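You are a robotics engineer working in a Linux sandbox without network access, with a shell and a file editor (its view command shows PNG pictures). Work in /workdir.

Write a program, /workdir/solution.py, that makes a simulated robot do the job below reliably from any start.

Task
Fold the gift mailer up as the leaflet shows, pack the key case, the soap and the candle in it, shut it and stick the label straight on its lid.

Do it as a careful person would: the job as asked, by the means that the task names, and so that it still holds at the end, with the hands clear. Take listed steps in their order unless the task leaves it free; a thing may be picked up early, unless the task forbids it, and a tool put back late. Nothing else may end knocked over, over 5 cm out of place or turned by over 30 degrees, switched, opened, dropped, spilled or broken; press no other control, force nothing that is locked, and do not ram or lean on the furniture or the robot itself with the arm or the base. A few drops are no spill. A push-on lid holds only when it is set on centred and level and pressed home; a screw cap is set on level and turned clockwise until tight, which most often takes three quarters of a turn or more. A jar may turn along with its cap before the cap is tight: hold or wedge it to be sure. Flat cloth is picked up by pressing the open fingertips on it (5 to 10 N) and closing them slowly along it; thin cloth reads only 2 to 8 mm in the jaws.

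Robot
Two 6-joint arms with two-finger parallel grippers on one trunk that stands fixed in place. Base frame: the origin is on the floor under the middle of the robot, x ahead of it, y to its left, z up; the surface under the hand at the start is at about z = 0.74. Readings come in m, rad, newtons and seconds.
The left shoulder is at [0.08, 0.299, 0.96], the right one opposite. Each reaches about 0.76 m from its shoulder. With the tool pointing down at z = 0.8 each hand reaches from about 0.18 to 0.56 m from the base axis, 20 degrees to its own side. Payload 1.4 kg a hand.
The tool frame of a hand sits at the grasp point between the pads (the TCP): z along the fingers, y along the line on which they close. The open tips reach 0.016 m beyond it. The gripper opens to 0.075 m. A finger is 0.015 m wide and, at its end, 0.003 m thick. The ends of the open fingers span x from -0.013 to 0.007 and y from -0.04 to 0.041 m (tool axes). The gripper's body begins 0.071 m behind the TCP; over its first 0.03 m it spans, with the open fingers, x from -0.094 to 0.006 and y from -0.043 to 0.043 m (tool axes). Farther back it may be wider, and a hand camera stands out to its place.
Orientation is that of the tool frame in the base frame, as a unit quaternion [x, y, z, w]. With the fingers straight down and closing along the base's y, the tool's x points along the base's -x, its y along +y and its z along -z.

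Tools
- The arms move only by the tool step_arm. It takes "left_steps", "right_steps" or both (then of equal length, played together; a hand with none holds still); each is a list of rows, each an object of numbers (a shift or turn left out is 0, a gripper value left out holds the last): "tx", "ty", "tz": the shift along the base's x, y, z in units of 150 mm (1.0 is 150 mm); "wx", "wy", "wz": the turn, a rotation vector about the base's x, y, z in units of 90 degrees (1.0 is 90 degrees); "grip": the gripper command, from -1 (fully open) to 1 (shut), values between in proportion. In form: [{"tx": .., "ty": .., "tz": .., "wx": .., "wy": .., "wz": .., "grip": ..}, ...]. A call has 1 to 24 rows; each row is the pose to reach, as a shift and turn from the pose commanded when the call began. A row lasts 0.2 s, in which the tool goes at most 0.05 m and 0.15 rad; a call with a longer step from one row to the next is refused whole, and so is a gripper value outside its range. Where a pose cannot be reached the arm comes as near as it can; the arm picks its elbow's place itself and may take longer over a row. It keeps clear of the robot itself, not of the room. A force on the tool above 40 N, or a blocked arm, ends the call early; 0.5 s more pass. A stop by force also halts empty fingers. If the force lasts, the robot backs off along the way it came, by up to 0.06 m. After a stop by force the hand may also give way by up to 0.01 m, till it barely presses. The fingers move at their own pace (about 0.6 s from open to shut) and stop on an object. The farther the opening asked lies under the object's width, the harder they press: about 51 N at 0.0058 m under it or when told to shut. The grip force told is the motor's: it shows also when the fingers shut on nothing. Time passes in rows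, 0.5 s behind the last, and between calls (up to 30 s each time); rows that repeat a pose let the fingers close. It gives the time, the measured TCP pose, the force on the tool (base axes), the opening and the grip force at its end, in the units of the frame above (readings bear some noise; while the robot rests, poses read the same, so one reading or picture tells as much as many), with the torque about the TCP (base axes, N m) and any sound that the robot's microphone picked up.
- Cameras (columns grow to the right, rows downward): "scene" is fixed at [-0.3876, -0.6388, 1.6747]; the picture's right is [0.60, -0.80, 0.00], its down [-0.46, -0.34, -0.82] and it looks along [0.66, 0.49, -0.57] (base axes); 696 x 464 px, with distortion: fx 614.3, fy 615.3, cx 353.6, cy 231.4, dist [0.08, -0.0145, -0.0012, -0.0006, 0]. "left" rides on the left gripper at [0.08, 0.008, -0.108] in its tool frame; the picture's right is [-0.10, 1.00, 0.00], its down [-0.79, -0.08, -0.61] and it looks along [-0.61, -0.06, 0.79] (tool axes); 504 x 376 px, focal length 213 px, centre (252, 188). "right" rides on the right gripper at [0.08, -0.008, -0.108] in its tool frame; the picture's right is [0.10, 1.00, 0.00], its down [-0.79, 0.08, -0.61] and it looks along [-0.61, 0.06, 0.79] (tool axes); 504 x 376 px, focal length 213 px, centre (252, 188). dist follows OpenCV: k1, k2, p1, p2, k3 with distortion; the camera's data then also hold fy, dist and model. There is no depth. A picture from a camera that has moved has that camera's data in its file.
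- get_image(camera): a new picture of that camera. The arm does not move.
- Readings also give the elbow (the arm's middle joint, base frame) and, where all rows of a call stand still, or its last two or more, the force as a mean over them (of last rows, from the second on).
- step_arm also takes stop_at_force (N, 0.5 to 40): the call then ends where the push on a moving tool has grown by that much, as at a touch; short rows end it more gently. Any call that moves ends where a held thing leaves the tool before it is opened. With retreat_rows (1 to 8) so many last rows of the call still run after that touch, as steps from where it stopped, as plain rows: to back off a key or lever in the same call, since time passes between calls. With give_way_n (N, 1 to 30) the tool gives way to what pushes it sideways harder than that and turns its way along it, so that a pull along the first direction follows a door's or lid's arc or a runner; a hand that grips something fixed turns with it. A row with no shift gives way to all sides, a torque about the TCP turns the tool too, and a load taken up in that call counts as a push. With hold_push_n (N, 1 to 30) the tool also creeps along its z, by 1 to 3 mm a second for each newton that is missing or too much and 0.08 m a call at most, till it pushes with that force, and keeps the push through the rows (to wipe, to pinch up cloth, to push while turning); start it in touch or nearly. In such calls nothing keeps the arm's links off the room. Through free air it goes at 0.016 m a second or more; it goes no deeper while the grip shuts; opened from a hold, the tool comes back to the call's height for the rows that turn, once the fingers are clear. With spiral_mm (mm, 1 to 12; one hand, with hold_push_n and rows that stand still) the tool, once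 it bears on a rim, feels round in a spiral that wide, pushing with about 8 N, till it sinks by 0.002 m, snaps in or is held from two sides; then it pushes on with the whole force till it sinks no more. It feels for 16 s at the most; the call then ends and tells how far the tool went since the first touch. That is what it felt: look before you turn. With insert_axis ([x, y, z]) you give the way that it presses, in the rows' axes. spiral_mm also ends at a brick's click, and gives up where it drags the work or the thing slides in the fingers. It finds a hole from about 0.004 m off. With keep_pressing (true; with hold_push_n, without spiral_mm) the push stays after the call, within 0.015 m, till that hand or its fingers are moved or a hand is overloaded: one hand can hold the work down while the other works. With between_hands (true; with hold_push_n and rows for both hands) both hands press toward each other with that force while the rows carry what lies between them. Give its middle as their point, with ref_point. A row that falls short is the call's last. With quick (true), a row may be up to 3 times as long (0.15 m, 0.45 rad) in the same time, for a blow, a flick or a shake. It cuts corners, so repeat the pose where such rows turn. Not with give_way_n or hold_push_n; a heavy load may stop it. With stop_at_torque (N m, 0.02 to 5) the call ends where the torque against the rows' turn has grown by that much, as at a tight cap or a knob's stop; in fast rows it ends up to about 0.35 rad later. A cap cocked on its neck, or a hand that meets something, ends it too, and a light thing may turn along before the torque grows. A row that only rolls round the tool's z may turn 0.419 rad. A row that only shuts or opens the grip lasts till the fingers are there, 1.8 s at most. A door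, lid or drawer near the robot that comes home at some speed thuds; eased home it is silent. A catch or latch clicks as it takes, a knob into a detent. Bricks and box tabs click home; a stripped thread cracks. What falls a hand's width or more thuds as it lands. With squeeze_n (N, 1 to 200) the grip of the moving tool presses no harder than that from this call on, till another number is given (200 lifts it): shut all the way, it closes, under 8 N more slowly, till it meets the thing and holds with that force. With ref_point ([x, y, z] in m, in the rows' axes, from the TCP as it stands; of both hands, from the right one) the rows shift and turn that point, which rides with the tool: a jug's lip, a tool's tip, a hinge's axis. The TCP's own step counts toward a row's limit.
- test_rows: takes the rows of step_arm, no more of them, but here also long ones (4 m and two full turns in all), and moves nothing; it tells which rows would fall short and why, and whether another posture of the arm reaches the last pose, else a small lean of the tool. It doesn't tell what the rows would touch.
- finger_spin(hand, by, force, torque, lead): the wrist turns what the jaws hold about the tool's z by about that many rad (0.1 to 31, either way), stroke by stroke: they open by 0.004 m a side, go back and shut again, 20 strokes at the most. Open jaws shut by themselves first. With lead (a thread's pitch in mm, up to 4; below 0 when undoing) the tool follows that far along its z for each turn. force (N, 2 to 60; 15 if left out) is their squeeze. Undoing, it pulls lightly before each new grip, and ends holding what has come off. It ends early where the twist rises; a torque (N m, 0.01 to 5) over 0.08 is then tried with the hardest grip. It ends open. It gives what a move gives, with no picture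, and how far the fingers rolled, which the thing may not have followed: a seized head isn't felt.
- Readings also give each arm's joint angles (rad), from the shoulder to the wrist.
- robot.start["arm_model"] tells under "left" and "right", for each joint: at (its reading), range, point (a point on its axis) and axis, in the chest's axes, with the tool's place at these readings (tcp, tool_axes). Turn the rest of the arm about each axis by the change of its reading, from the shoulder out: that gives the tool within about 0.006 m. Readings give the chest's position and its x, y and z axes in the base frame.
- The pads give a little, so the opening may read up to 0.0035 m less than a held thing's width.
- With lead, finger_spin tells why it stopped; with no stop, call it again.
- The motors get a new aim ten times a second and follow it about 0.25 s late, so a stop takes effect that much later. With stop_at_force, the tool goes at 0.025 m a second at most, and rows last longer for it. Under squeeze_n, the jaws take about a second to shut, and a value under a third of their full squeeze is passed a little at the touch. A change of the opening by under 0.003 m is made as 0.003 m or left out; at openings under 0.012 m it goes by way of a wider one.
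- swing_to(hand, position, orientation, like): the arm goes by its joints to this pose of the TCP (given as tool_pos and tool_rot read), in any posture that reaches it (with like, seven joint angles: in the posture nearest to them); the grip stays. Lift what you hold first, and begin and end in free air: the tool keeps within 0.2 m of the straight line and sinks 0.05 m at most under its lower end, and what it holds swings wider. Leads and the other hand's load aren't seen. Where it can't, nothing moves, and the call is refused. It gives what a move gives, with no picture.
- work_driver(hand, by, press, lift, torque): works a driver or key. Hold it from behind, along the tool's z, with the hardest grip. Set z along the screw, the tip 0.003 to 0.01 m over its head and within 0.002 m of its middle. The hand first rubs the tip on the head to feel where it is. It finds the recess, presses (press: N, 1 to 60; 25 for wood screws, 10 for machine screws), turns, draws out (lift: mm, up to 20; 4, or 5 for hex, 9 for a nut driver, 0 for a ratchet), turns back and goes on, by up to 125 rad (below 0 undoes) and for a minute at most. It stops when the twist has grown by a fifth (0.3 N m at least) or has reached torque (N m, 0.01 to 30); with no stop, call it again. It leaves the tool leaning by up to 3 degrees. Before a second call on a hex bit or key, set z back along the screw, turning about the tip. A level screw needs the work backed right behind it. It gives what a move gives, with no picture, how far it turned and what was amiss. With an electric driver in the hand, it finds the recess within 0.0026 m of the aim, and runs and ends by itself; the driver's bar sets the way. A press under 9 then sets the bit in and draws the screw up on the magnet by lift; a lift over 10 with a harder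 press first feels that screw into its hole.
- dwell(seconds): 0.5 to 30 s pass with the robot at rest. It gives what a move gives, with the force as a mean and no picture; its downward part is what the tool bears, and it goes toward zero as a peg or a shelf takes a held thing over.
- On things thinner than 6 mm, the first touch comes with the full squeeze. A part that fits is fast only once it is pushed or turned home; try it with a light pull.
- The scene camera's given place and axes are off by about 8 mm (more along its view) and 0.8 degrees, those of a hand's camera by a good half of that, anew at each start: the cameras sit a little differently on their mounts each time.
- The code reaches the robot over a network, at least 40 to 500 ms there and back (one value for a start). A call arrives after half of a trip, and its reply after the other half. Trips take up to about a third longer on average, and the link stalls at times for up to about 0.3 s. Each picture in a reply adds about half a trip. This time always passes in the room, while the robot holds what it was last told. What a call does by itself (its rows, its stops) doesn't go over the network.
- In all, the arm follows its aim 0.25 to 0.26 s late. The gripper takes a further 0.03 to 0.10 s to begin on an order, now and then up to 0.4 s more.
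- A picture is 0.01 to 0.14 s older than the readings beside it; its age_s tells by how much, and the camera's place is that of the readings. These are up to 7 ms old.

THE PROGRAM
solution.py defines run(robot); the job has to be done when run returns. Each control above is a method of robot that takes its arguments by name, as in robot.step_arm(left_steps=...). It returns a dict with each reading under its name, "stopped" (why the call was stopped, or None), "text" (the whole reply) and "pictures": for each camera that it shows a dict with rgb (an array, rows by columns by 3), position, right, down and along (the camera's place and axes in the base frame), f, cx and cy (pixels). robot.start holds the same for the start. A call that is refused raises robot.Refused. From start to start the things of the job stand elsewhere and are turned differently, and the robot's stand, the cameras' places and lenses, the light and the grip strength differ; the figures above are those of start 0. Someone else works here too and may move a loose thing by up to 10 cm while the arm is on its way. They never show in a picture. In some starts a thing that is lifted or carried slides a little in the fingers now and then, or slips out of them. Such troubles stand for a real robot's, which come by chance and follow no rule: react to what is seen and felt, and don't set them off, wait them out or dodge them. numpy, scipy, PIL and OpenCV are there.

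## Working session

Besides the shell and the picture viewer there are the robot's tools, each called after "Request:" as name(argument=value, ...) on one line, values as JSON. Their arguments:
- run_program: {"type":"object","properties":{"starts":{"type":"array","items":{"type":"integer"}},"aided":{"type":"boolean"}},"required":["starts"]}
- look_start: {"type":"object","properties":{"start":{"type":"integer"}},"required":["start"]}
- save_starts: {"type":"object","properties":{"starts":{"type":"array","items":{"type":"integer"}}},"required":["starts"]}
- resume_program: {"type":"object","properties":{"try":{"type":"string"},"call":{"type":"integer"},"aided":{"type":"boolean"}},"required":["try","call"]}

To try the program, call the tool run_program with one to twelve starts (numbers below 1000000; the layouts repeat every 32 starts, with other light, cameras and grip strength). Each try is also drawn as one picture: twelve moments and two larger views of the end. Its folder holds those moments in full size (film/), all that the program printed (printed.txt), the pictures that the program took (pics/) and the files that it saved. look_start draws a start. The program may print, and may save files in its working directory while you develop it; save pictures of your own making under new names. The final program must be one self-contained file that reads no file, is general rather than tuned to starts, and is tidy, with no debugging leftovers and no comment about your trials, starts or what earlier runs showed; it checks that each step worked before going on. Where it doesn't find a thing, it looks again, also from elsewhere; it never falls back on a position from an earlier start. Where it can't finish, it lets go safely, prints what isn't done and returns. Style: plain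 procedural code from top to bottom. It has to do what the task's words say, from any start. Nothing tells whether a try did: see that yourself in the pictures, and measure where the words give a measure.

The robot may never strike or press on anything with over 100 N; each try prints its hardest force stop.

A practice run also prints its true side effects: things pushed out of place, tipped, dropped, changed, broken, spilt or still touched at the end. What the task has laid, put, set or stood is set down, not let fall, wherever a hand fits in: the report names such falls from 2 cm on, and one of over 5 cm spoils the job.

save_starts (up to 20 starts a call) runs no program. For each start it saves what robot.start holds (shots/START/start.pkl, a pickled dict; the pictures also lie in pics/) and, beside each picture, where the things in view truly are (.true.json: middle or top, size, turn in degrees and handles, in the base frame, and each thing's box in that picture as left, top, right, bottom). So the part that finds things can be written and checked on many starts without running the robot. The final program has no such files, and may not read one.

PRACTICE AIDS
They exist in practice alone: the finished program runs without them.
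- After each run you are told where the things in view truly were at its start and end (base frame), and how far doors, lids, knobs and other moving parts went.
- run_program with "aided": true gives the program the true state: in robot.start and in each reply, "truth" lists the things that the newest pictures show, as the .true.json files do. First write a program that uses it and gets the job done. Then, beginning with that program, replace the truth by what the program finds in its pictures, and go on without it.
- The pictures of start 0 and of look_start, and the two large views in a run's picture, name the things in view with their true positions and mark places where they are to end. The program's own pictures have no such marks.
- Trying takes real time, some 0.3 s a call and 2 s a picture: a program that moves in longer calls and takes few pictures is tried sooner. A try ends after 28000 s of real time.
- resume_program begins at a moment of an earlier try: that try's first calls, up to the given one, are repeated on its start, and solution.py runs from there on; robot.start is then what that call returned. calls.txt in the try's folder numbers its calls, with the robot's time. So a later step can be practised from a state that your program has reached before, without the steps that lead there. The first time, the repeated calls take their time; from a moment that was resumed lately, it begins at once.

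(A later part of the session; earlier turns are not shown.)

```bash
cd /workdir; cat src/b.py
```

```text
# ---------------------------------------------------------------- what the robot believes

# One Kalman filter holds each arm's errors (joint offsets, camera mount, sag, foot), the scene camera's
# error, the mailer's pose (as a small change of belief["box"]) and the angles of its creases.
PART = {LEFT: np.arange(24), RIGHT: np.arange(24, 48), "scene": np.arange(48, 54), "box": np.arange(54, 60),
        "bends": np.arange(60, 60 + len(CREASES))}
ARM_MEAN = np.r_[np.zeros(12), 0, 0.0006, 0.0001, 0.002, 0.001, 0, 0.0016, 0, -0.0013, 0, -0.008, 0]
ARM_SPREAD = np.r_[0.02, 0.02, 0.02, 0.035, 0.03, 0.04, 0.003, 0.003, 0.005, 0.006, 0.006, 0.006,
                   1e-5, 0.0004, 0.0008, 0.002, 0.002, 1e-5, 0.005, 0.003, 0.002, 0.009, 0.005, 0.001]
JOINT_PLAY = np.array([0.002, 0.001, 0.001, 0.002, 0.003, 0.004])
belief = {"x": np.r_[ARM_MEAN, ARM_MEAN, np.zeros(12 + len(CREASES))],
          "P": np.diag(np.r_[ARM_SPREAD, ARM_SPREAD, 0.008, 0.008, 0.014, 0.01, 0.01, 0.01, np.full(6 + len(CREASES), 1e-3)] ** 2),
          "box": np.eye(4), "mount": {}}


def forget(index, mean, spread):
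    belief["x"][index] = mean
    belief["P"][index, :] = belief["P"][:, index] = 0
    belief["P"][index, index] = np.square(spread)


def expect_box(B, mm, deg, lying=True):
    """Believe that the mailer is at B, give or take so much; when lying, flat on the table."""
    rise, tilt = (0.3, 0.2) if lying else (mm, deg)
    belief["box"] = on_table(B[0, 3], B[1, 3], yaw_of(B)) if lying else B
    forget(PART["box"], 0, np.r_[np.array([mm, mm, rise]) / 1000, np.radians([tilt, tilt, deg])])


def expect_bend(name, deg, spread):
    forget(PART["bends"][CREASES.index(name)], np.radians(deg), np.radians(spread))


def box(x=None):
    return belief["box"] @ twist((belief["x"] if x is None else x)[PART["box"]])


def bends(x=None):
    return dict(zip(CREASES, np.degrees((belief["x"] if x is None else x)[PART["bends"]])))


def doubt(name):
    i = PART["bends"][CREASES.index(name)]
    return np.degrees(np.sqrt(belief["P"][i, i]))


def panel(name):
    return box() @ panel_poses(bends())[name]


def foot_error(s, errors):
    return pose(foot(s)) @ twist(errors[18:24]) @ pose(-foot(s))


def true_tool(s, q, x=None):
    errors = (belief["x"] if x is None else x)[PART[s]]
    return foot_error(s, errors) @ forward(s, q + errors[:6] + errors[12:18] * weight_torques(s, q))[0]


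def motor_angles(s, T):
    errors = belief["x"][PART[s]]
    q = inverse(s, inv(foot_error(s, errors)) @ T)
    return None if q is None else q - errors[:6] - errors[12:18] * weight_torques(s, q)


def kalman(J, miss, R):
    gain = belief["P"] @ J.T @ np.linalg.inv(J @ belief["P"] @ J.T + R)
    belief["x"] = belief["x"] + gain @ miss
    P = belief["P"] - gain @ J @ belief["P"]
    belief["P"] = (P + P.T) / 2


# ---------------------------------------------------------------- pictures

def prepare(source, raw, readings):
    """A picture with its arm's angles and with maps of how teal each pixel is."""
    pic = dict(raw, source=source)
    if source != "scene":
        pic["q"] = np.delete(readings[NAME[source] + "_joint angles"], 2)
    r, g, b = cv2.split(cv2.GaussianBlur(pic["rgb"].astype(np.float32), (0, 0), 0.6))
    cool = 0.6 * g + 0.4 * b
    pic["cool"] = cool - r
    pic["teal"] = (cool - r) / (cool + r + 10)
    pic["teal"][(pic["teal"] > 0) & ((b > 1.35 * g + 4) | (b < 0.55 * g - 4))] = 0
    dark = cv2.dilate(r, np.ones((3, 3))) < 0.42 * np.median(r[pic["teal"] < -0.1])
    pic["teal"][dark] = np.maximum(pic["teal"][dark], -0.05)
    return pic


def given_camera(pic):
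    return pose(pic["position"], frame(pic["along"], np.array(pic["right"])))


def camera(pic, x=None):
    x, source = belief["x"] if x is None else x, pic["source"]
    if source == "scene":
        return given_camera(pic) @ twist(x[PART[source]])
    return true_tool(source, pic["q"], x) @ belief["mount"][source] @ twist(x[PART[source]][6:12])


def project(pic, C, points):
    v = apply(inv(C), points)
    x, y = v[..., 0] / np.maximum(v[..., 2], 1e-3), v[..., 1] / np.maximum(v[..., 2], 1e-3)
    if "dist" in pic:
        k1, k2, p1, p2, k3 = pic["dist"]
        r2 = np.minimum(x * x + y * y, 1.5)
        g = 1 + r2 * (k1 + r2 * (k2 + r2 * k3))
        x, y = x * g + 2 * p1 * x * y + p2 * (r2 + 2 * x * x), y * g + p1 * (r2 + 2 * y * y) + 2 * p2 * x * y
    return np.stack([x * pic["f"] + pic["cx"], y * pic.get("fy", pic["f"]) + pic["cy"]], -1)


def sample(image, uv, fill=np.nan):
    return ndimage.map_coordinates(image, [uv[..., 1], uv[..., 0]], order=1, cval=fill)


def across(pic, C, points, tangents):
    """Where points of a line show in the picture, and the line's normal there."""
    uv = project(pic, C, points)
    t = project(pic, C, points + tangents * 1e-3) - uv
    t /= np.linalg.norm(t, axis=1)[:, None] + 1e-12
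    return uv, np.c_[-t[:, 1], t[:, 0]]


def top_view(pic, image, xs, ys, z):
    """The picture as a map of the level plane at height z."""
    C, (X, Y) = camera(pic), np.meshgrid(xs, ys, indexing="ij")
    points = np.dstack([X, Y, np.full_like(X, z)])
    return np.where(apply(inv(C), points)[..., 2] > 0.03, sample(image, project(pic, C, points)), np.nan)


def camera_slopes(pic, C, points, normals):
    """How far points move along their normals in the picture for a small twist of the camera."""
    uv = project(pic, C, points)
    return np.stack([((project(pic, C @ twist(e * 1e-5), points) - uv) * normals).sum(1) / 1e-5 for e in np.eye(6)], 1)


def fit_mount(s, pics):
    """Find how a hand's camera sits, from the outline of its open fingers, which stays colourless in all pictures."""
    finger = np.array([(6.1, 56.9, -40.1), (6.7, 44.6, -12.5), (7.2, 40.8, 6.4), (5.7, 40.2, 15.9), (5.0, 37.8, 15.9),
                       (-5.2, 37.7, 16.1), (-18.8, 38.1, 3.5), (-34.3, 38.7, -17.7)]) / 1000
    points, tangents = [], []
    for sign in (1, -1):
        corners = finger * [1, sign, 1]
        for a, b, n in zip(corners, corners[1:], (8, 8, 8, 2, 3, 8, 8)):
            points += [a + (b - a) * (i + 0.5) / n for i in range(n)]
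            tangents += [unit(b - a) * sign] * n
    points, tangents = np.array(points), np.array(tangents)
    pic, colour, C = pics[0], np.mean([np.abs(p["cool"]) for p in pics], 0), belief["mount"][s]
    uv, normals = across(pic, C, points, tangents)
    shifts = np.mgrid[-18:19, -18:19].reshape(2, -1).T
    step = sample(colour, uv + shifts[:, None] + 3 * normals, 0) - sample(colour, uv + shifts[:, None] - 3 * normals, 0)
    m = np.r_[-shifts[np.clip(step, -15, 15).sum(1).argmax()] * 0.15 / pic["f"], 0, 0, 0, 0]
    prior = 1 / ARM_SPREAD[6:12] ** 2
    for reach in (5, 4, 3, 2.5):
        uv, normals = across(pic, C @ twist(m), points, tangents)
        v = sample(colour, uv[:, None] + np.linspace(-reach, reach, 21)[:, None] * normals[:, None], 0)
        low, high = v[:, :2].mean(1), v[:, -2:].mean(1)
        off = (0.5 - np.clip((v - low[:, None]) / (high - low + 1e-6)[:, None], 0, 1).mean(1)) * 2.1 * reach
        w = ((high > low + 12) & (low < 0.45 * high)) / (1 + (3 * off / reach) ** 2)
        J = camera_slopes(pic, C @ twist(m), points, normals)
        H = J.T @ (J * w[:, None]) + np.diag(prior)
        m = m + np.linalg.solve(H, J.T @ (w * off) - prior * m)
    if w.sum() < 30:
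        return False
    i = PART[s][6:12]
    belief["x"][i], belief["P"][np.ix_(i, i)] = m, np.linalg.inv(H)
    return True


def match_blank(pics, centre, span, yaws):
    """The pose of the flat blank that covers the most teal, and the share of its area that is seen to be teal."""
    cell, n, m = 0.004, 75, int(span / 0.004)
    steps = cell * np.arange(-n - m, n + m + 1)
    maps = [top_view(pic, pic["teal"], centre[0] + steps, centre[1] + steps, TABLE + CARD) for pic in pics]
    vote = np.clip(sum((t > 0.12) * 1.0 - (t < -0.1) for t in maps), -1, 1).astype(np.float32)
    best, share = None, -1
    for yaw in yaws:
        shape = np.zeros((2 * n + 1, 2 * n + 1), np.float32)
        for outline in OUTLINES:
            corners = (outline @ rot(EZ, yaw)[:2, :2].T / cell + n)[:, ::-1]
            cv2.fillConvexPoly(shape, np.round(corners * 8).astype(np.int32), 1, shift=3)
        score = cv2.matchTemplate(vote, shape, cv2.TM_CCORR) / shape.sum()
        if score.max() > share:
            i, j = np.unravel_index(score.argmax(), score.shape)
            best, share = on_table(centre[0] + (i - m) * cell, centre[1] + (j - m) * cell, yaw), score.max()
    return best, share


def match_box(pics):
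    """The pose, within 0.14 m and 45 degrees of the believed one, in which the folded mailer covers the most teal."""
    points = np.vstack([apply(T, np.c_[0.3 * outline.mean(0) + 0.7 * outline, np.zeros(len(outline))])
                        for T, outline in zip(panel_poses(bends()).values(), OUTLINES)]
                       + [apply(T, np.c_[0.97 * RIM[RIM_PANEL == k][::4, :2] + 0.03 * OUTLINES[k].mean(0), 0 * RIM[RIM_PANEL == k][::4, 0]])
                          for k, T in enumerate(panel_poses(bends()).values())])
    best = np.array([*box()[:2, 3], yaw_of(box())])
    for step in (0.014, 0.004):
        shifts = step * np.c_[np.mgrid[-10:11, -10:11].reshape(2, -1).T, np.zeros(441)]
        yaws, scores = best[2] + 600 * step * np.arange(-5, 6), []
        for yaw in yaws:
            at = apply(on_table(*best[:2], yaw), points) + shifts[:, None]
            teal = [sample(pic["teal"], project(pic, camera(pic), at), 0) for pic in pics]
            scores.append(sum((t > 0.12) * 1.0 - 2 * (t < -0.1) for t in teal).sum(1))
        k, i = np.unravel_index(np.argmax(scores), np.shape(scores))
        best = np.array([*(best[:2] + shifts[i, :2]), yaws[k]])
    return on_table(*best)


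def card_hit(poses, eye, points):
    """For the ray to each point, the share of the way at which it meets each panel (inf if it misses)."""
    hits = np.full((len(points), len(poses)), np.inf)
    for k, (T, outline) in enumerate(zip(poses, OUTLINES)):
        start, way = apply(inv(T), eye), (points - eye) @ T[:3, :3]
        t = (CARD / 2 - start[2]) / (way[:, 2] + 1e-12)
        hits[:, k] = np.where((t > 0) & inside(outline, start[:2] + t[:, None] * way[:, :2]), t, np.inf)
    return hits


def seen_rim(pic, C, angles):
    """The rim points of the faces that a camera sees, with the card's cut edge or the room next to them."""
    poses = np.array(list(panel_poses(dict(zip(CREASES, np.degrees(angles)))).values()))
    R, eye = poses[RIM_PANEL, :3, :3], C[:3, 3]
    middle = np.einsum("nij,nj->ni", R, np.c_[RIM[:, :2], np.full(len(RIM), CARD / 2)]) + poses[RIM_PANEL, :3, 3]
    tangents = np.einsum("nij,nj->ni", R[..., :2], RIM[:, 2:4])
    facing = ((eye - middle) * R[..., 2]).sum(1) / np.linalg.norm(eye - middle, axis=1)
    half = np.sign(facing)[:, None] * R[..., 2] * CARD / 2
    points = middle + half
    uv, normals = across(pic, C, points, tangents * np.sign(facing)[:, None])
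    depth = apply(inv(C), points)[:, 2]
    keep = (abs(facing) > 0.12) & (depth > 0.03) & (uv > 0).all(1) & (uv < pic["teal"].shape[::-1]).all(1)
    outward = normals @ C[:3, :2].T * (depth / pic["f"])[:, None]
    cut_width = ((project(pic, C, middle - half) - uv) * normals).sum(1) * RIM[:, 5]
    others = RIM_PANEL[keep, None] != np.arange(len(poses))
    within = np.where(others, card_hit(poses, eye, (points - 2 * outward)[keep]), np.inf).min(1)
    beyond = np.where(others, card_hit(poses, eye, (points + 3 * outward)[keep]), np.inf).min(1)
    good = (within > 1) & (np.isinf(beyond) | ((beyond > 1 + 0.006 / depth[keep]) & (cut_width[keep] > 2)))
    index = np.flatnonzero(keep)[good]
    J = np.zeros((len(index), len(CREASES)))
    for k, name in enumerate(CREASES):
        (x, y), T = PANELS[name][1], poses[k + 1]
        swing = np.cross(T[:3, :3] @ unit((y, -x, 0)), points[index] - apply(T, (x / 1000, y / 1000, CARD / 2)))
        J[:, k] = RIM_MOVES[index, k] * ((project(pic, C, points[index] + 1e-5 * swing) - uv[index]) * normals[index]).sum(1) / 1e-5
    J = np.c_[camera_slopes(pic, C, points[index], normals[index]), J]
    return uv[index], normals[index], J, np.isinf(beyond[good]), index


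def find_edges(pic, uv, normals, reach, against_room):
    """How far along each normal the teal ends, whether such an end was found, and whether the view is free there."""
    s, k = np.arange(-reach - 3, reach + 3.01, 0.5), 5
    at = uv[:, None] + s[:, None] * normals[:, None]
    teal, cool = sample(pic["teal"], at), np.nan_to_num(sample(pic["cool"], at))
    drop = np.nan_to_num(teal[:, k - 2:-k - 2] - teal[:, k + 2:len(s) - k + 2])
    ends = np.where(against_room[:, None], teal[:, 2 * k:] < -0.1, (teal[:, k + 2:len(s) - k + 2] < 0.1) & (drop > 0.15) & (reach < 10))
    score = np.where((teal[:, :-2 * k] > 0.12) & ends, drop * (1 - 0.4 * abs(s[k:-k]) / reach), 0)
    j = score.argmax(1) + k
    run = cool[np.arange(len(uv))[:, None], j[:, None] + np.arange(-k, k + 1)]
    run = np.minimum.accumulate(run, axis=1)
    high, low = run[:, :2].mean(1), run[:, -1]
    off = s[j] - 2.75 + 0.5 * np.clip((run - low[:, None]) / (high - low + 1e-6)[:, None], 0, 1).sum(1)
    free = ((teal[:, [0, -1]] > 0.12) | (teal[:, [0, -1]] < -0.1)).all(1)
    return off, score.max(1) > 0.03, free


def fit_box(pic, start=None):
    """Fit the mailer's outline to a picture and update the belief.  Gives the share of the outline that fits."""
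    def view(x):
        return inv(box(x)) @ camera(pic, x)
    C0, angles, n = view(belief["x"]), belief["x"][PART["bends"]], 6 + len(CREASES)
    link, noise = np.zeros((n, len(belief["x"]))), np.diag(np.r_[[2e-4] * 3, [5e-4] * 3, [0.004] * len(CREASES)] ** 2)
    link[6:, PART["bends"]] = np.eye(len(CREASES))
    for i in np.r_[PART[pic["source"]], PART["box"]]:
        link[:6, i] = untwist(inv(C0) @ view(belief["x"] + 1e-5 * (np.arange(len(belief["x"])) == i))) / 1e-5
    if pic["source"] != "scene":
        play = link[:, PART[pic["source"]][:6]] * JOINT_PLAY
        noise += play @ play.T
    spread = link @ belief["P"] @ link.T + noise
    prior, m = np.linalg.inv(spread), np.zeros(n)
    if start is not None:
        m[:6] = untwist(inv(C0) @ inv(start) @ camera(pic))
    for limit in (40, 30, 20, 14, 9, 6, 4, 3, 3):
        uv, normals, J, against_room, index = seen_rim(pic, C0 @ twist(m[:6]), angles + m[6:])
        if len(uv) < 20:
            return 0
        unsure = np.sqrt(((J @ spread) * J).sum(1))
        reach = int(min(limit, 4 + 3 * np.percentile(unsure, 80)))
        off, found, free = find_edges(pic, uv, normals, reach, against_room)
        found &= abs(off) < 3 + 3.5 * unsure
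        scale, d = max(0.6, reach / 4), np.zeros(n)
        for _ in range(6):
            w = found / (1 + ((off - J @ d) / scale) ** 2)
            H = J.T @ (J * w[:, None]) / scale ** 2
            d = np.linalg.solve(H + prior, J.T @ (w * off) / scale ** 2 - prior @ m)
        m = m + d
    fits = found & (abs(off - J @ d) < 1.5)
    share = fits.sum() / max(1, (fits | (free & against_room)).sum())
    pic["fit"] = (uv, fits, free, index, m @ prior @ m)
    if fits.sum() < 20 or share < 0.5:
        return 0
    R = np.linalg.inv(H / 2 + 1e-4 * prior)
    kalman(link, m + R @ prior @ m / 2, R + noise)
    return share
```

```bash
cd /workdir; cat src/c.py
```

```text
# ---------------------------------------------------------------- moving and looking

class Trouble(Exception):
    """A step did not work."""


state = {"robot": None, "now": None, "aim": {}, "jaws": {LEFT: 75, RIGHT: 75}, "heard": "", "gifts": {}}


def begin(robot):
    state["robot"], state["now"] = robot, robot.start
    for s, word in NAME.items():
        state["aim"][s] = reading(s)
        belief["mount"][s] = inv(reading(s)) @ given_camera(robot.start["pictures"][word])


def reading(s):
    now = state["now"]
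    return pose(now[NAME[s] + "_tool_pos"], Rotation.from_quat(now[NAME[s] + "_tool_rot"]).as_matrix())


def where(s):
    return true_tool(s, inverse(s, reading(s)))


def aimed(s):
    return true_tool(s, inverse(s, state["aim"][s]))


def opening(s):
    return 1000 * state["now"][NAME[s] + "_opening"]


def force(s):
    return np.array(state["now"][NAME[s] + "_wrist_force"])


def tip(T):
    return apply(T, TIP)


def raised(T, mm):
    return offset(0, 0, mm) @ T


def backed(T, mm):
    return T @ offset(0, 0, -mm)


def hand(s, at, cam, lean=0, tilt=0, point=(1, 0, 16)):
    """The pose that puts a point of the hand at a place (both mm), told for the right hand and mirrored for the left.

    The camera's side faces the azimuth cam; the hand leans toward that side, then tilts toward its -y finger.
    """
    R = frame(-EZ, rot(EZ, cam) @ EX) @ rot(EX, tilt) @ rot(EY, -lean)
    return np.diag([s, 1, 1, 1]) @ pose((np.array(at) - R @ point) / 1000, R) @ np.diag([1, s, 1, 1])


def command_for(s, T):
    q = motor_angles(s, T)
    if q is None or (q < Q_LOW - 0.15).any() or (q > Q_HIGH + 0.15).any():
        raise Trouble(f"the {NAME[s]} hand cannot reach {np.round(tip(T), 2)}")
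    return forward(s, np.clip(q, Q_LOW, Q_HIGH))[0]


def row(s, command, jaws):
    now = state["aim"][s]
    shift = (command[:3, 3] - now[:3, 3]) / 0.15
    turn = Rotation.from_matrix(command[:3, :3] @ now[:3, :3].T).as_rotvec() / (np.pi / 2)
    values = [*shift, *turn, np.clip(1 - jaws / 37.5, -1, 1)]
    return dict(zip(("tx", "ty", "tz", "wx", "wy", "wz", "grip"), map(float, values)))


def play(paths, **options):
    """Run equally long lists of (command, opening), one for each hand that moves."""
    while next(iter(paths.values())):
        rows = {NAME[s] + "_steps": [row(s, *step) for step in path[:24]] for s, path in paths.items()}
        reply = state["now"] = state["robot"].step_arm(**rows, **options)
        state["heard"] += str(reply.get("heard", ""))
        stop = reply["stopped"] and re.search(r"row (\d+)", reply["text"])
        done = min(int(stop.group(1)) if stop else 24, len(next(iter(rows.values()))))
        for s, path in paths.items():
            state["aim"][s], state["jaws"][s] = path[done - 1]
        if reply["stopped"]:
            state["aim"] = {s: reading(s) for s in NAME}
        if reply["stopped"] and "left the tool" not in reply["stopped"]:
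            raise Trouble(reply["stopped"])
        paths = {s: path[done:] for s, path in paths.items()}
        if reply["stopped"]:
            again = {s: (path[0][0] if path else state["aim"][s], state["jaws"][s]) for s, path in paths.items()}
            paths = {s: [(between(state["aim"][s], again[s][0], t), again[s][1]) for t in (0.3, 0.6)] + path for s, path in paths.items()}


def move(ways, step=30, turn=7, **options):
    """Move the hands in step through waypoints, each a pose or (pose, opening), in rows of so many mm and degrees."""
    at = {s: (aimed(s), state["jaws"][s]) for s in ways}
    paths = {s: [] for s in ways}
    for k in range(max(map(len, ways.values()))):
        to = {s: way[min(k, len(way) - 1)] for s, way in ways.items()}
        to = {s: w if isinstance(w, tuple) else (w, at[s][1]) for s, w in to.items()}
        far, wide = np.max([distance(at[s][0], to[s][0]) for s in ways], 0)
        n = max(1, int(np.ceil(max(1000 * far / step, np.degrees(wide) / turn))))
        for s in ways:
            paths[s] += [(command_for(s, between(at[s][0], to[s][0], t)), at[s][1] + t * (to[s][1] - at[s][1]))
                         for t in np.arange(1, n + 1) / n]
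        at = to
    play(paths, **options)


def go(s, *way, **options):
    move({s: way}, **options)


def travel(s, *way, jaws=None):
    """Go through free air by the joints, which never asks for a posture that the arm cannot take."""
    q, path = inverse(s, state["aim"][s]), []
    for T in way:
        goal = inverse(s, command_for(s, T))
        fine = [forward(s, q + t * (goal - q))[0] for t in np.linspace(0, 1, 9)]
        far, wide = 8 * np.max([distance(A, B) for A, B in zip(fine, fine[1:])], 0)
        n = max(1, int(np.ceil(max(far / 0.04, wide / 0.135))))
        path += [(forward(s, q + t * (goal - q))[0], state["jaws"][s] if jaws is None else jaws) for t in np.arange(1, n + 1) / n]
        q = goal
    play({s: path})
    if distance(reading(s), state["aim"][s])[0] > 0.012:
        resync(s, way[-1])


def set_jaws(s, mm, **options):
    play({s: [(state["aim"][s], mm)]}, **options)


def wait(seconds):
    state["now"] = state["robot"].dwell(seconds=seconds)


def resync(s, T):
    """Go to T by an absolute command, after a call in which the robot has shifted the command by itself."""
    C = command_for(s, T)
    state["now"] = state["robot"].swing_to(hand=NAME[s], position=C[:3, 3].tolist(),
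                                           orientation=Rotation.from_matrix(C[:3, :3]).as_quat().tolist())
    state["aim"][s] = C


def settle(s, T, times=2):
    """Correct the command until the fingertips stand where T has them, in spite of the joints' friction."""
    for _ in range(times):
        miss = tip(T) - tip(where(s))
        if np.linalg.norm(miss) > 0.001:
            go(s, pose(0.9 * miss) @ aimed(s))


def steer(goals, **options):
    """Take hands that work against a load to their (pose, opening), by keeping the command ahead by the present lag."""
    lags = {s: np.clip(tip(aimed(s)) - tip(where(s)), -0.028, 0.028) for s in goals}
    move({s: [(pose(lags[s]) @ T, gap)] for s, (T, gap) in goals.items()}, step=7, turn=4, **options)


def feel_down(s, depth, push=4):
    """Lower the hand in small steps until something bears it."""
    for _ in range(int(depth / 3) + 1):
        go(s, raised(aimed(s), -3))
        if tip(where(s))[2] - tip(aimed(s))[2] > 0.002 and force(s)[2] > push:
            return True
    return False


def in_jaws(s, name):
    """Tell the filter that this panel lies flat between the pads of a hand."""
    q, x = inverse(s, reading(s)), belief["x"]

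    def miss(x):
        G = inv(box(x) @ panel_poses(bends(x))[name]) @ true_tool(s, q, x)
        return np.array([apply(G, (0, 0, 0.008))[2] - CARD / 2, G[2, 0], G[2, 2]])
    kalman(np.stack([miss(x + e) - miss(x) for e in 1e-5 * np.eye(len(x))], 1) / 1e-5, -miss(x), np.diag([0.001, 0.03, 0.04]) ** 2)


def picture(source):
    name = NAME.get(source, source)
    return prepare(source, state["robot"].get_image(camera=name)["pictures"][name], state["now"])


def look(*sources):
    """Update the belief about the mailer from these cameras; True if any of them saw it as expected."""
    return max(fit_box(picture(source)) for source in sources) > 0


def find_box(*sources):
    """Look at the mailer where it stands free, and search for it if it is not where it was."""
    expect_box(box(), 3, 2)
    pics = [picture(source) for source in sources]
    if min([fit_box(pic) for pic in pics]) < 0.55:
        expect_box(match_box(pics), 8, 5)
        if max([fit_box(pic) for pic in pics]) < 0.55:
            raise Trouble("the mailer is not to be seen as it should be")
```

```bash
cd /workdir; cat src/d.py src/e.py
```

```text
# ---------------------------------------------------------------- finding the blank

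def pointing(at, toward, lean, heading):
    """A hand with its tips at a place in the room, pointing down but for a lean toward an azimuth."""
    sn, cs = sincos(toward)
    R = rot([sn, -cs, 0], lean) @ rot(EZ, heading) @ frame(-EZ, -EX)
    return pose(np.array(at) - R @ TIP, R)


def parked(s):
    return pointing([0.22, -0.45 * s, 0.98], 0, 0, -20 * s)


def expect_flat(spread=0.3):
    for name in CREASES:
        expect_bend(name, 0, spread)


def fit_blank(pic):
    start, share = match_blank([pic], box()[:2, 3], 0.06, yaw_of(box()) + np.arange(-10, 11, 2))
    return share > 0.1 and fit_box(pic, start) > 0


def survey():
    """Find the blank, and learn the errors of both arms by looking at it from several sides."""
    pics = {s: [prepare(s, state["now"]["pictures"][word], state["now"])] for s, word in NAME.items()}
    move({s: [parked(s)] for s in NAME})
    views = [picture("scene")]
    B, share = match_blank(views, (0.42, 0.03), 0.25, np.arange(0, 360, 4))
    expect_box(B, 20, 2.5)
    expect_flat()
    for s in NAME:
        x, y = min(B[0, 3], 0.42), B[1, 3]
        for dx, dy, z, toward, lean, heading in ((0, 0.06, 0.89, 30, 15, 30), (-0.02, 0.05, 0.82, 90, 35, -20), (0, 0.03, 0.83, 40, 25, 100)):
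            go(s, pointing((x + dx, y - s * dy, z), s * toward, lean, s * heading))
            pics[s].append(picture(s))
        go(s, parked(s))
        fit_mount(s, pics[s])
        views += pics[s][1:]
    fits = [fit_blank(pic) for pic in views]
    print(fits); align(); tell("survey")  #D


# ---------------------------------------------------------------- folding

def away(s):
    return on_table(min(box()[0, 3], 0.39), box()[1, 3], -90) @ hand(s, (230, -20, 200), -90, 10, -10)


def holding(s, name):
    """The hand's pose in the flat coordinates of the panel that it holds."""
    return inv(panel(name)) @ where(s)


def expect_held(s, name, grip, mm, deg, lying=False, **angles):
    for crease, (angle, spread) in angles.items():
        expect_bend(crease.replace("_", " "), angle, spread)
    expect_box(where(s) @ inv(grip) @ inv(panel_poses(bends())[name]), mm, deg, lying)
    in_jaws(s, name)


def card_in(s):
    return 1.2 < opening(s) < 4.5


def take_flap(s):
    """Pin the blank, flick the end of a side flap up with a fingertip, get under it and grip it."""
    B = box()

    def pin(z):
        return B @ hand(-s, (0, 18, z), -60, 20, -15)

    def edge(x, z, tilt=22, lean=0):
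        return box() @ hand(s, (x, 22, z), -90, lean, -tilt, (1, -12, 16))
    move({-s: [(pin(40), 0)], s: [(edge(240, 60), 24)]})
    look(-s)
    go(-s, pin(-1), step=10)
    look(s)
    go(s, edge(237, 12), edge(237, 0), step=10)
    go(s, edge(221, 0), step=1, hold_push_n=1)
    go(s, edge(221, 7), edge(239, 7), edge(237, 0), step=3)
    go(s, edge(222, 0), step=1, hold_push_n=1)
    go(s, edge(221, 20), edge(216, 32, 45, 10), edge(203, 38, 56, 20), step=4)
    resync(s, edge(203, 38, 56, 20))
    go(s, (box() @ hand(s, (200.5, 22, 38.8), -90, 20, -56), 0))
    set_jaws(s, 0)
    print("flap", opening(s))  #D
    go(-s, pin(30), B @ hand(-s, (120, -60, 130), -60, 20, -15))


WALL_GRIP = hand(RIGHT, (50, -99.5, 1.4), 0, 42, 90)


def hand_over():
    flap_grip = hand(LEFT, (208, 22, 1.4), -90, 20, -90)
    B = on_table(0.37, 0.04, -75) @ about((55, 283, 0), -EX, 45) @ about((55, 0, 0), EY, 10)
    go(LEFT, B @ flap_grip, step=20)
    expect_flat(2)
    expect_held(LEFT, "left inner", flap_grip, 8, 4, left_outer=(0, 5), left_top=(0, 4), left_inner=(0, 4))
    travel(RIGHT, backed(B @ WALL_GRIP @ offset(0, 15, 0), 55), jaws=75)
    look("scene", RIGHT)
    tell("lifted")  #D
    G = panel("front") @ WALL_GRIP
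    go(RIGHT, backed(G, 45), G)
    settle(RIGHT, G)
    set_jaws(RIGHT, 0)
    print("wall", opening(RIGHT))  #D
    A = aimed(LEFT)
    set_jaws(LEFT, 30)
    go(LEFT, backed(A, 50))
    expect_flat(2)
    expect_held(RIGHT, "front", WALL_GRIP, 4, 3, left_outer=(0, 5), left_top=(0, 4), left_inner=(0, 4))
    look("scene", LEFT)
    tell("handed")  #D


def crease_back_wall():
    """With the front wall in one hand and a wing of the lid in the other, shut the blank like a book."""
    grip, wing_grip = holding(RIGHT, "front"), hand(LEFT, (85, 182, 1.3), -90, -22, -90)
    B = raised(on_table(0.44, 0.02, -51), 220) @ about((0, 0, 0), EY, 21) @ about((0, 0, 0), -EX, 31)
    travel(LEFT, parked(LEFT), jaws=60)
    go(RIGHT, B @ grip)
    expect_held(RIGHT, "front", grip, 3, 1.5, front=(0, 3), back=(0, 2), lid=(0, 2))
    travel(LEFT, backed(B @ wing_grip, 100), backed(B @ wing_grip, 70))
    look("scene")
    tell("book")  #D
    G = panel("left wing") @ wing_grip
    go(LEFT, backed(G, 65), G)
    settle(LEFT, G)
    set_jaws(LEFT, 0)
    print("wing", opening(LEFT))  #D
    mark("wing")  #D
    grip, G = holding(RIGHT, "front"), holding(LEFT, "back")

    def shut(deg, beyond=0, lid=0):
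        return where(RIGHT) @ inv(grip) @ bend("back", deg) @ bend("lid", lid) @ offset(0, 0, beyond) @ G
    go(LEFT, *[shut(deg, 10) for deg in range(22, 160, 22)], step=12)
    for _ in range(3):
        go(LEFT, pose(tip(shut(163, 10)) - tip(where(LEFT))) @ aimed(LEFT))
        ang("front", "back", "lid", "left wing"); print(1000 * (tip(shut(163, 10)) - tip(where(LEFT))))  #D
    picture("scene")  #D
    wait(14)
    go(LEFT, shut(145, 0, -15), shut(125, 0, -35), shut(110, 0, -48), step=12)
    ang("front", "back", "lid", "left wing")  #D
    go(LEFT, shut(100, 0, -20), step=12)
    ang("front", "back", "lid", "left wing")  #D
    set_jaws(LEFT, 50)
    go(LEFT, backed(shut(100, 0, -20), 75))
    expect_held(RIGHT, "front", grip, 3, 2, front=(0, 5), back=(86, 6), lid=(-14, 6), left_wing=(0, 3),
                left_back_ear=(-30, 12), right_back_ear=(-30, 12))
    look("scene", RIGHT)
    tell("creased")  #D
    travel(LEFT, parked(LEFT))


def lay_down(B):
    """Set the blank down by its front wall, which bends that wall upright."""
    grip = state["grip"] = holding(RIGHT, "front")

    def at(pitch, front, z=0):
        return raised(B, z) @ about((0, 51.5, 0), -EX, pitch) @ bend("front", front) @ grip
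    go(RIGHT, at(50, 0, 60))
    go(RIGHT, at(50, 0, 5), at(35, 25), at(20, 55), at(0, 90, 9), step=12, turn=5)
    feel_down(RIGHT, 18)
    expect_held(RIGHT, "front", grip, 6, 3, True, front=(87, 3), back=(bends()["back"], 4))
    travel(LEFT, away(LEFT))
    look("scene", LEFT)
    tell("laid")  #D



def shifted(T, x, y, z):
    """A pose moved by so many mm along the mailer's axes."""
    return pose(box()[:3, :3] @ (x, y, z) / 1000) @ T


def front_grip(s):
    return hand(s, (50, -51.5, 49), 0, 42, 0)


def expect_standing(s, mm=4, deg=2):
    """The mailer lies on the table, with its front wall in this hand."""
    expect_held(s, "front", state["grip"], mm, deg, True)


def inspect(s, *others):
    travel(s, away(s))
    return look("scene", s, *others)


def nudge_back_wall(s):
    """Push the standing lid forward from behind, so that the back wall comes to rest as upright as its crease lets it."""
    def at(x, y, z):
        return box() @ hand(s, (x, y - bends()["lid"], z), -160, -33, -20)
    go(s, at(175, 45, 110), at(175, 110, 125), at(108, 110, 125), at(108, 75, 125))
    go(s, at(108, 48, 125), at(108, 68, 125), step=8)
    go(s, at(175, 65, 150))
    expect_bend("back", 86, 4)


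def fold_ears(s, loose):
    """Push both ears of a side round until they lie on their walls, from where they spring back to a right angle."""
    B = box()

    def push(e, deg, r=35, up=0):
        sn, cs = sincos(deg)
        x, y, edge = 85 + r * cs + 3 * sn, e * (51.5 - r * sn + 3 * cs), (4, 0, 15)
        if e < 0:
            return B @ hand(s, (x, y, 37 + up), -160, *(np.interp(deg, (80, 150), v) for v in ((-36, -41), (-26, 7))), edge)
        # The back wall gives way: start low on its ear, and follow the wall as it leans back.
        at = x, y, np.interp(deg, (20, 80), (15, 35)) + up
        first, last = hand(s, at, -90, -4, -50, edge), hand(s, at, -160, -22, np.interp(deg, (100, 170), (-48, -53)), edge)
        wall = about((0, 51.5, 0), -EX, np.interp(deg, (60, 170), (2, 22 if loose else 7)))
        return B @ wall @ between(first, last, np.clip((deg - 20) / 80, 0, 1))
    for e, name in ((-1, NAME[s] + " front ear"), (1, NAME[s] + " back ear")):
        travel(s, push(e, 5, 85, 45 if e < 0 else 25), jaws=0)
        go(s, push(e, -20, 72, 5), push(e, -32 - 8 * e, 52), *[push(e, deg) for deg in range(-20 - 10 * (e + 1), 181, 20)], step=10)
        ang(name, "front", "back"); brief(s, (4, 0, 15))  #D
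        wait(2)
        go(s, *[push(e, deg) for deg in (150, 120, 100)], shifted(push(e, 100), 70 * s, 0, 15), step=15)
        ang(name, "front", "back"); print()  #D
        expect_bend(name, 92, 8)
    if loose:
        nudge_back_wall(s)
    expect_standing(-s)
    inspect(s)
    tell("ears")  #D


def press_top(s, middle):
    """Press the inner edge of a double wall's top down, which seats its tab fully and wedges the ears."""
    T = box() @ hand(s, (middle - 2, -5, 77), -90, 35)
    go(s, (raised(T, 12), 0), T)
    settle(s, T)
    feel_down(s, 18, 12)
    ang(NAME[s] + " top", "front", "back"); brief(s); print()  #D
    go(s, raised(T, 25))


def roll_side(s, loose):
    """Raise a side flap, roll it over the ears between the open fingers, pinch it and press its tab home."""
    B, H, word = box(), where(-s), NAME[s]

    def jaws(x, z, tilt, lean, gap, y=-2):
        return B @ hand(s, (x, y, z), -90, lean, -tilt, (1, -gap / 2, 16)), gap

    def sw(): ang(word + " outer", word + " top", word + " inner", "back")  #D
    def lifted(z, front):
        return B @ offset(0, 0.45 * z, z) @ bend("front", front) @ state["grip"]
    rest = 50 if loose else 86
    move({s: [jaws(275, 170, 30, 15, 0), jaws(265, 85, 45, 15, 0, 35)], -s: [lifted(25, (rest + 80) / 2), lifted(110, rest)]})
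    go(s, jaws(203, 82, 48, 15, 0, 35), step=20)
    move({s: [jaws(200, 45, 50, 22, 0, 5), jaws(184, 72, 50, 30, 0)], -s: [lifted(25, (rest + 80) / 2), raised(H, 4)]}, step=10, turn=3)
    settle(-s, raised(H, 4))
    feel_down(-s, 9)
    sw()  #D
    go(s, jaws(150, 92, 50, 30, 0), jaws(160, 60, 50, 32, 55), step=12)
    sw()  #D
    go(s, jaws(140, 50, 50, 35, 60), jaws(91, 50, 50, 35, 60), step=8)
    sw()  #D
    go(s, jaws(91, 48, 35, 40, 60), jaws(91, 48, 5, 40, 60), step=10, turn=4)
    sw()  #D
    state["heard"] = ""
    go(s, jaws(90, 42, 0, 42, 45, 5), jaws(90, 32, 0, 44, 40, 15), jaws(90, 28, 0, 45, 32, 22), step=5)
    sw()  #D
    go(s, *[jaws(90, 27, 0, 45, gap, 22) for gap in (28, 24, 20, 16, 13)], step=2)
    sw(); print(opening(s))  #D
    for squeeze in (6, 10, 16):
        go(s, jaws(85, 27, 0, 45, 0, 22), squeeze_n=squeeze)
        middle = abs(1000 * apply(inv(B), tip(where(s)))[0])
        for z in range(22, 6, -3):
            go(s, jaws(85, z, 0, 45, 0, 22), step=2)
            sw()  #D
            if "click" in state["heard"] or force(s)[2] > 18:
                break
        if "click" in state["heard"]:
            break
    set_jaws(s, 28, squeeze_n=200)
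    go(s, jaws(99, 30, 0, 45, 28, 22), jaws(99, 90, 0, 45, 28, 0))
    press_top(s, middle)
    if "click" not in state["heard"]:
        raise Trouble("no click")
    for part in ("outer", "top", "inner"):
        expect_bend(f"{word} {part}", 90, 4)
    expect_standing(-s)
    inspect(s)
    tell("rolled")  #D


def take_front(s):
    G = panel("front") @ inv(bend("front", 90)) @ front_grip(s)
    travel(s, raised(backed(G, 60), 110), backed(G, 60), jaws=26)
    go(s, backed(G, 35), G)
    settle(s, G)
    set_jaws(s, 0)
    print("front", opening(s))  #D
    in_jaws(s, "front")
    state["grip"] = holding(s, "front")


def let_go(s):
    set_jaws(s, 22)
    go(s, backed(aimed(s), 45), raised(backed(aimed(s), 60), 130))


def change_hands(s, B):
    """Take the front wall over with this hand, and move the mailer to B."""
    take_front(s)
    let_go(-s)
    travel(-s, parked(-s))
    slide(s, B)


def slide(s, B):
    H = B @ inv(box()) @ aimed(s)
    go(s, raised(aimed(s), 3), raised(H, 3), H, step=15, turn=4)
    expect_standing(s)
    inspect(-s)
    tell("slid")  #D
```

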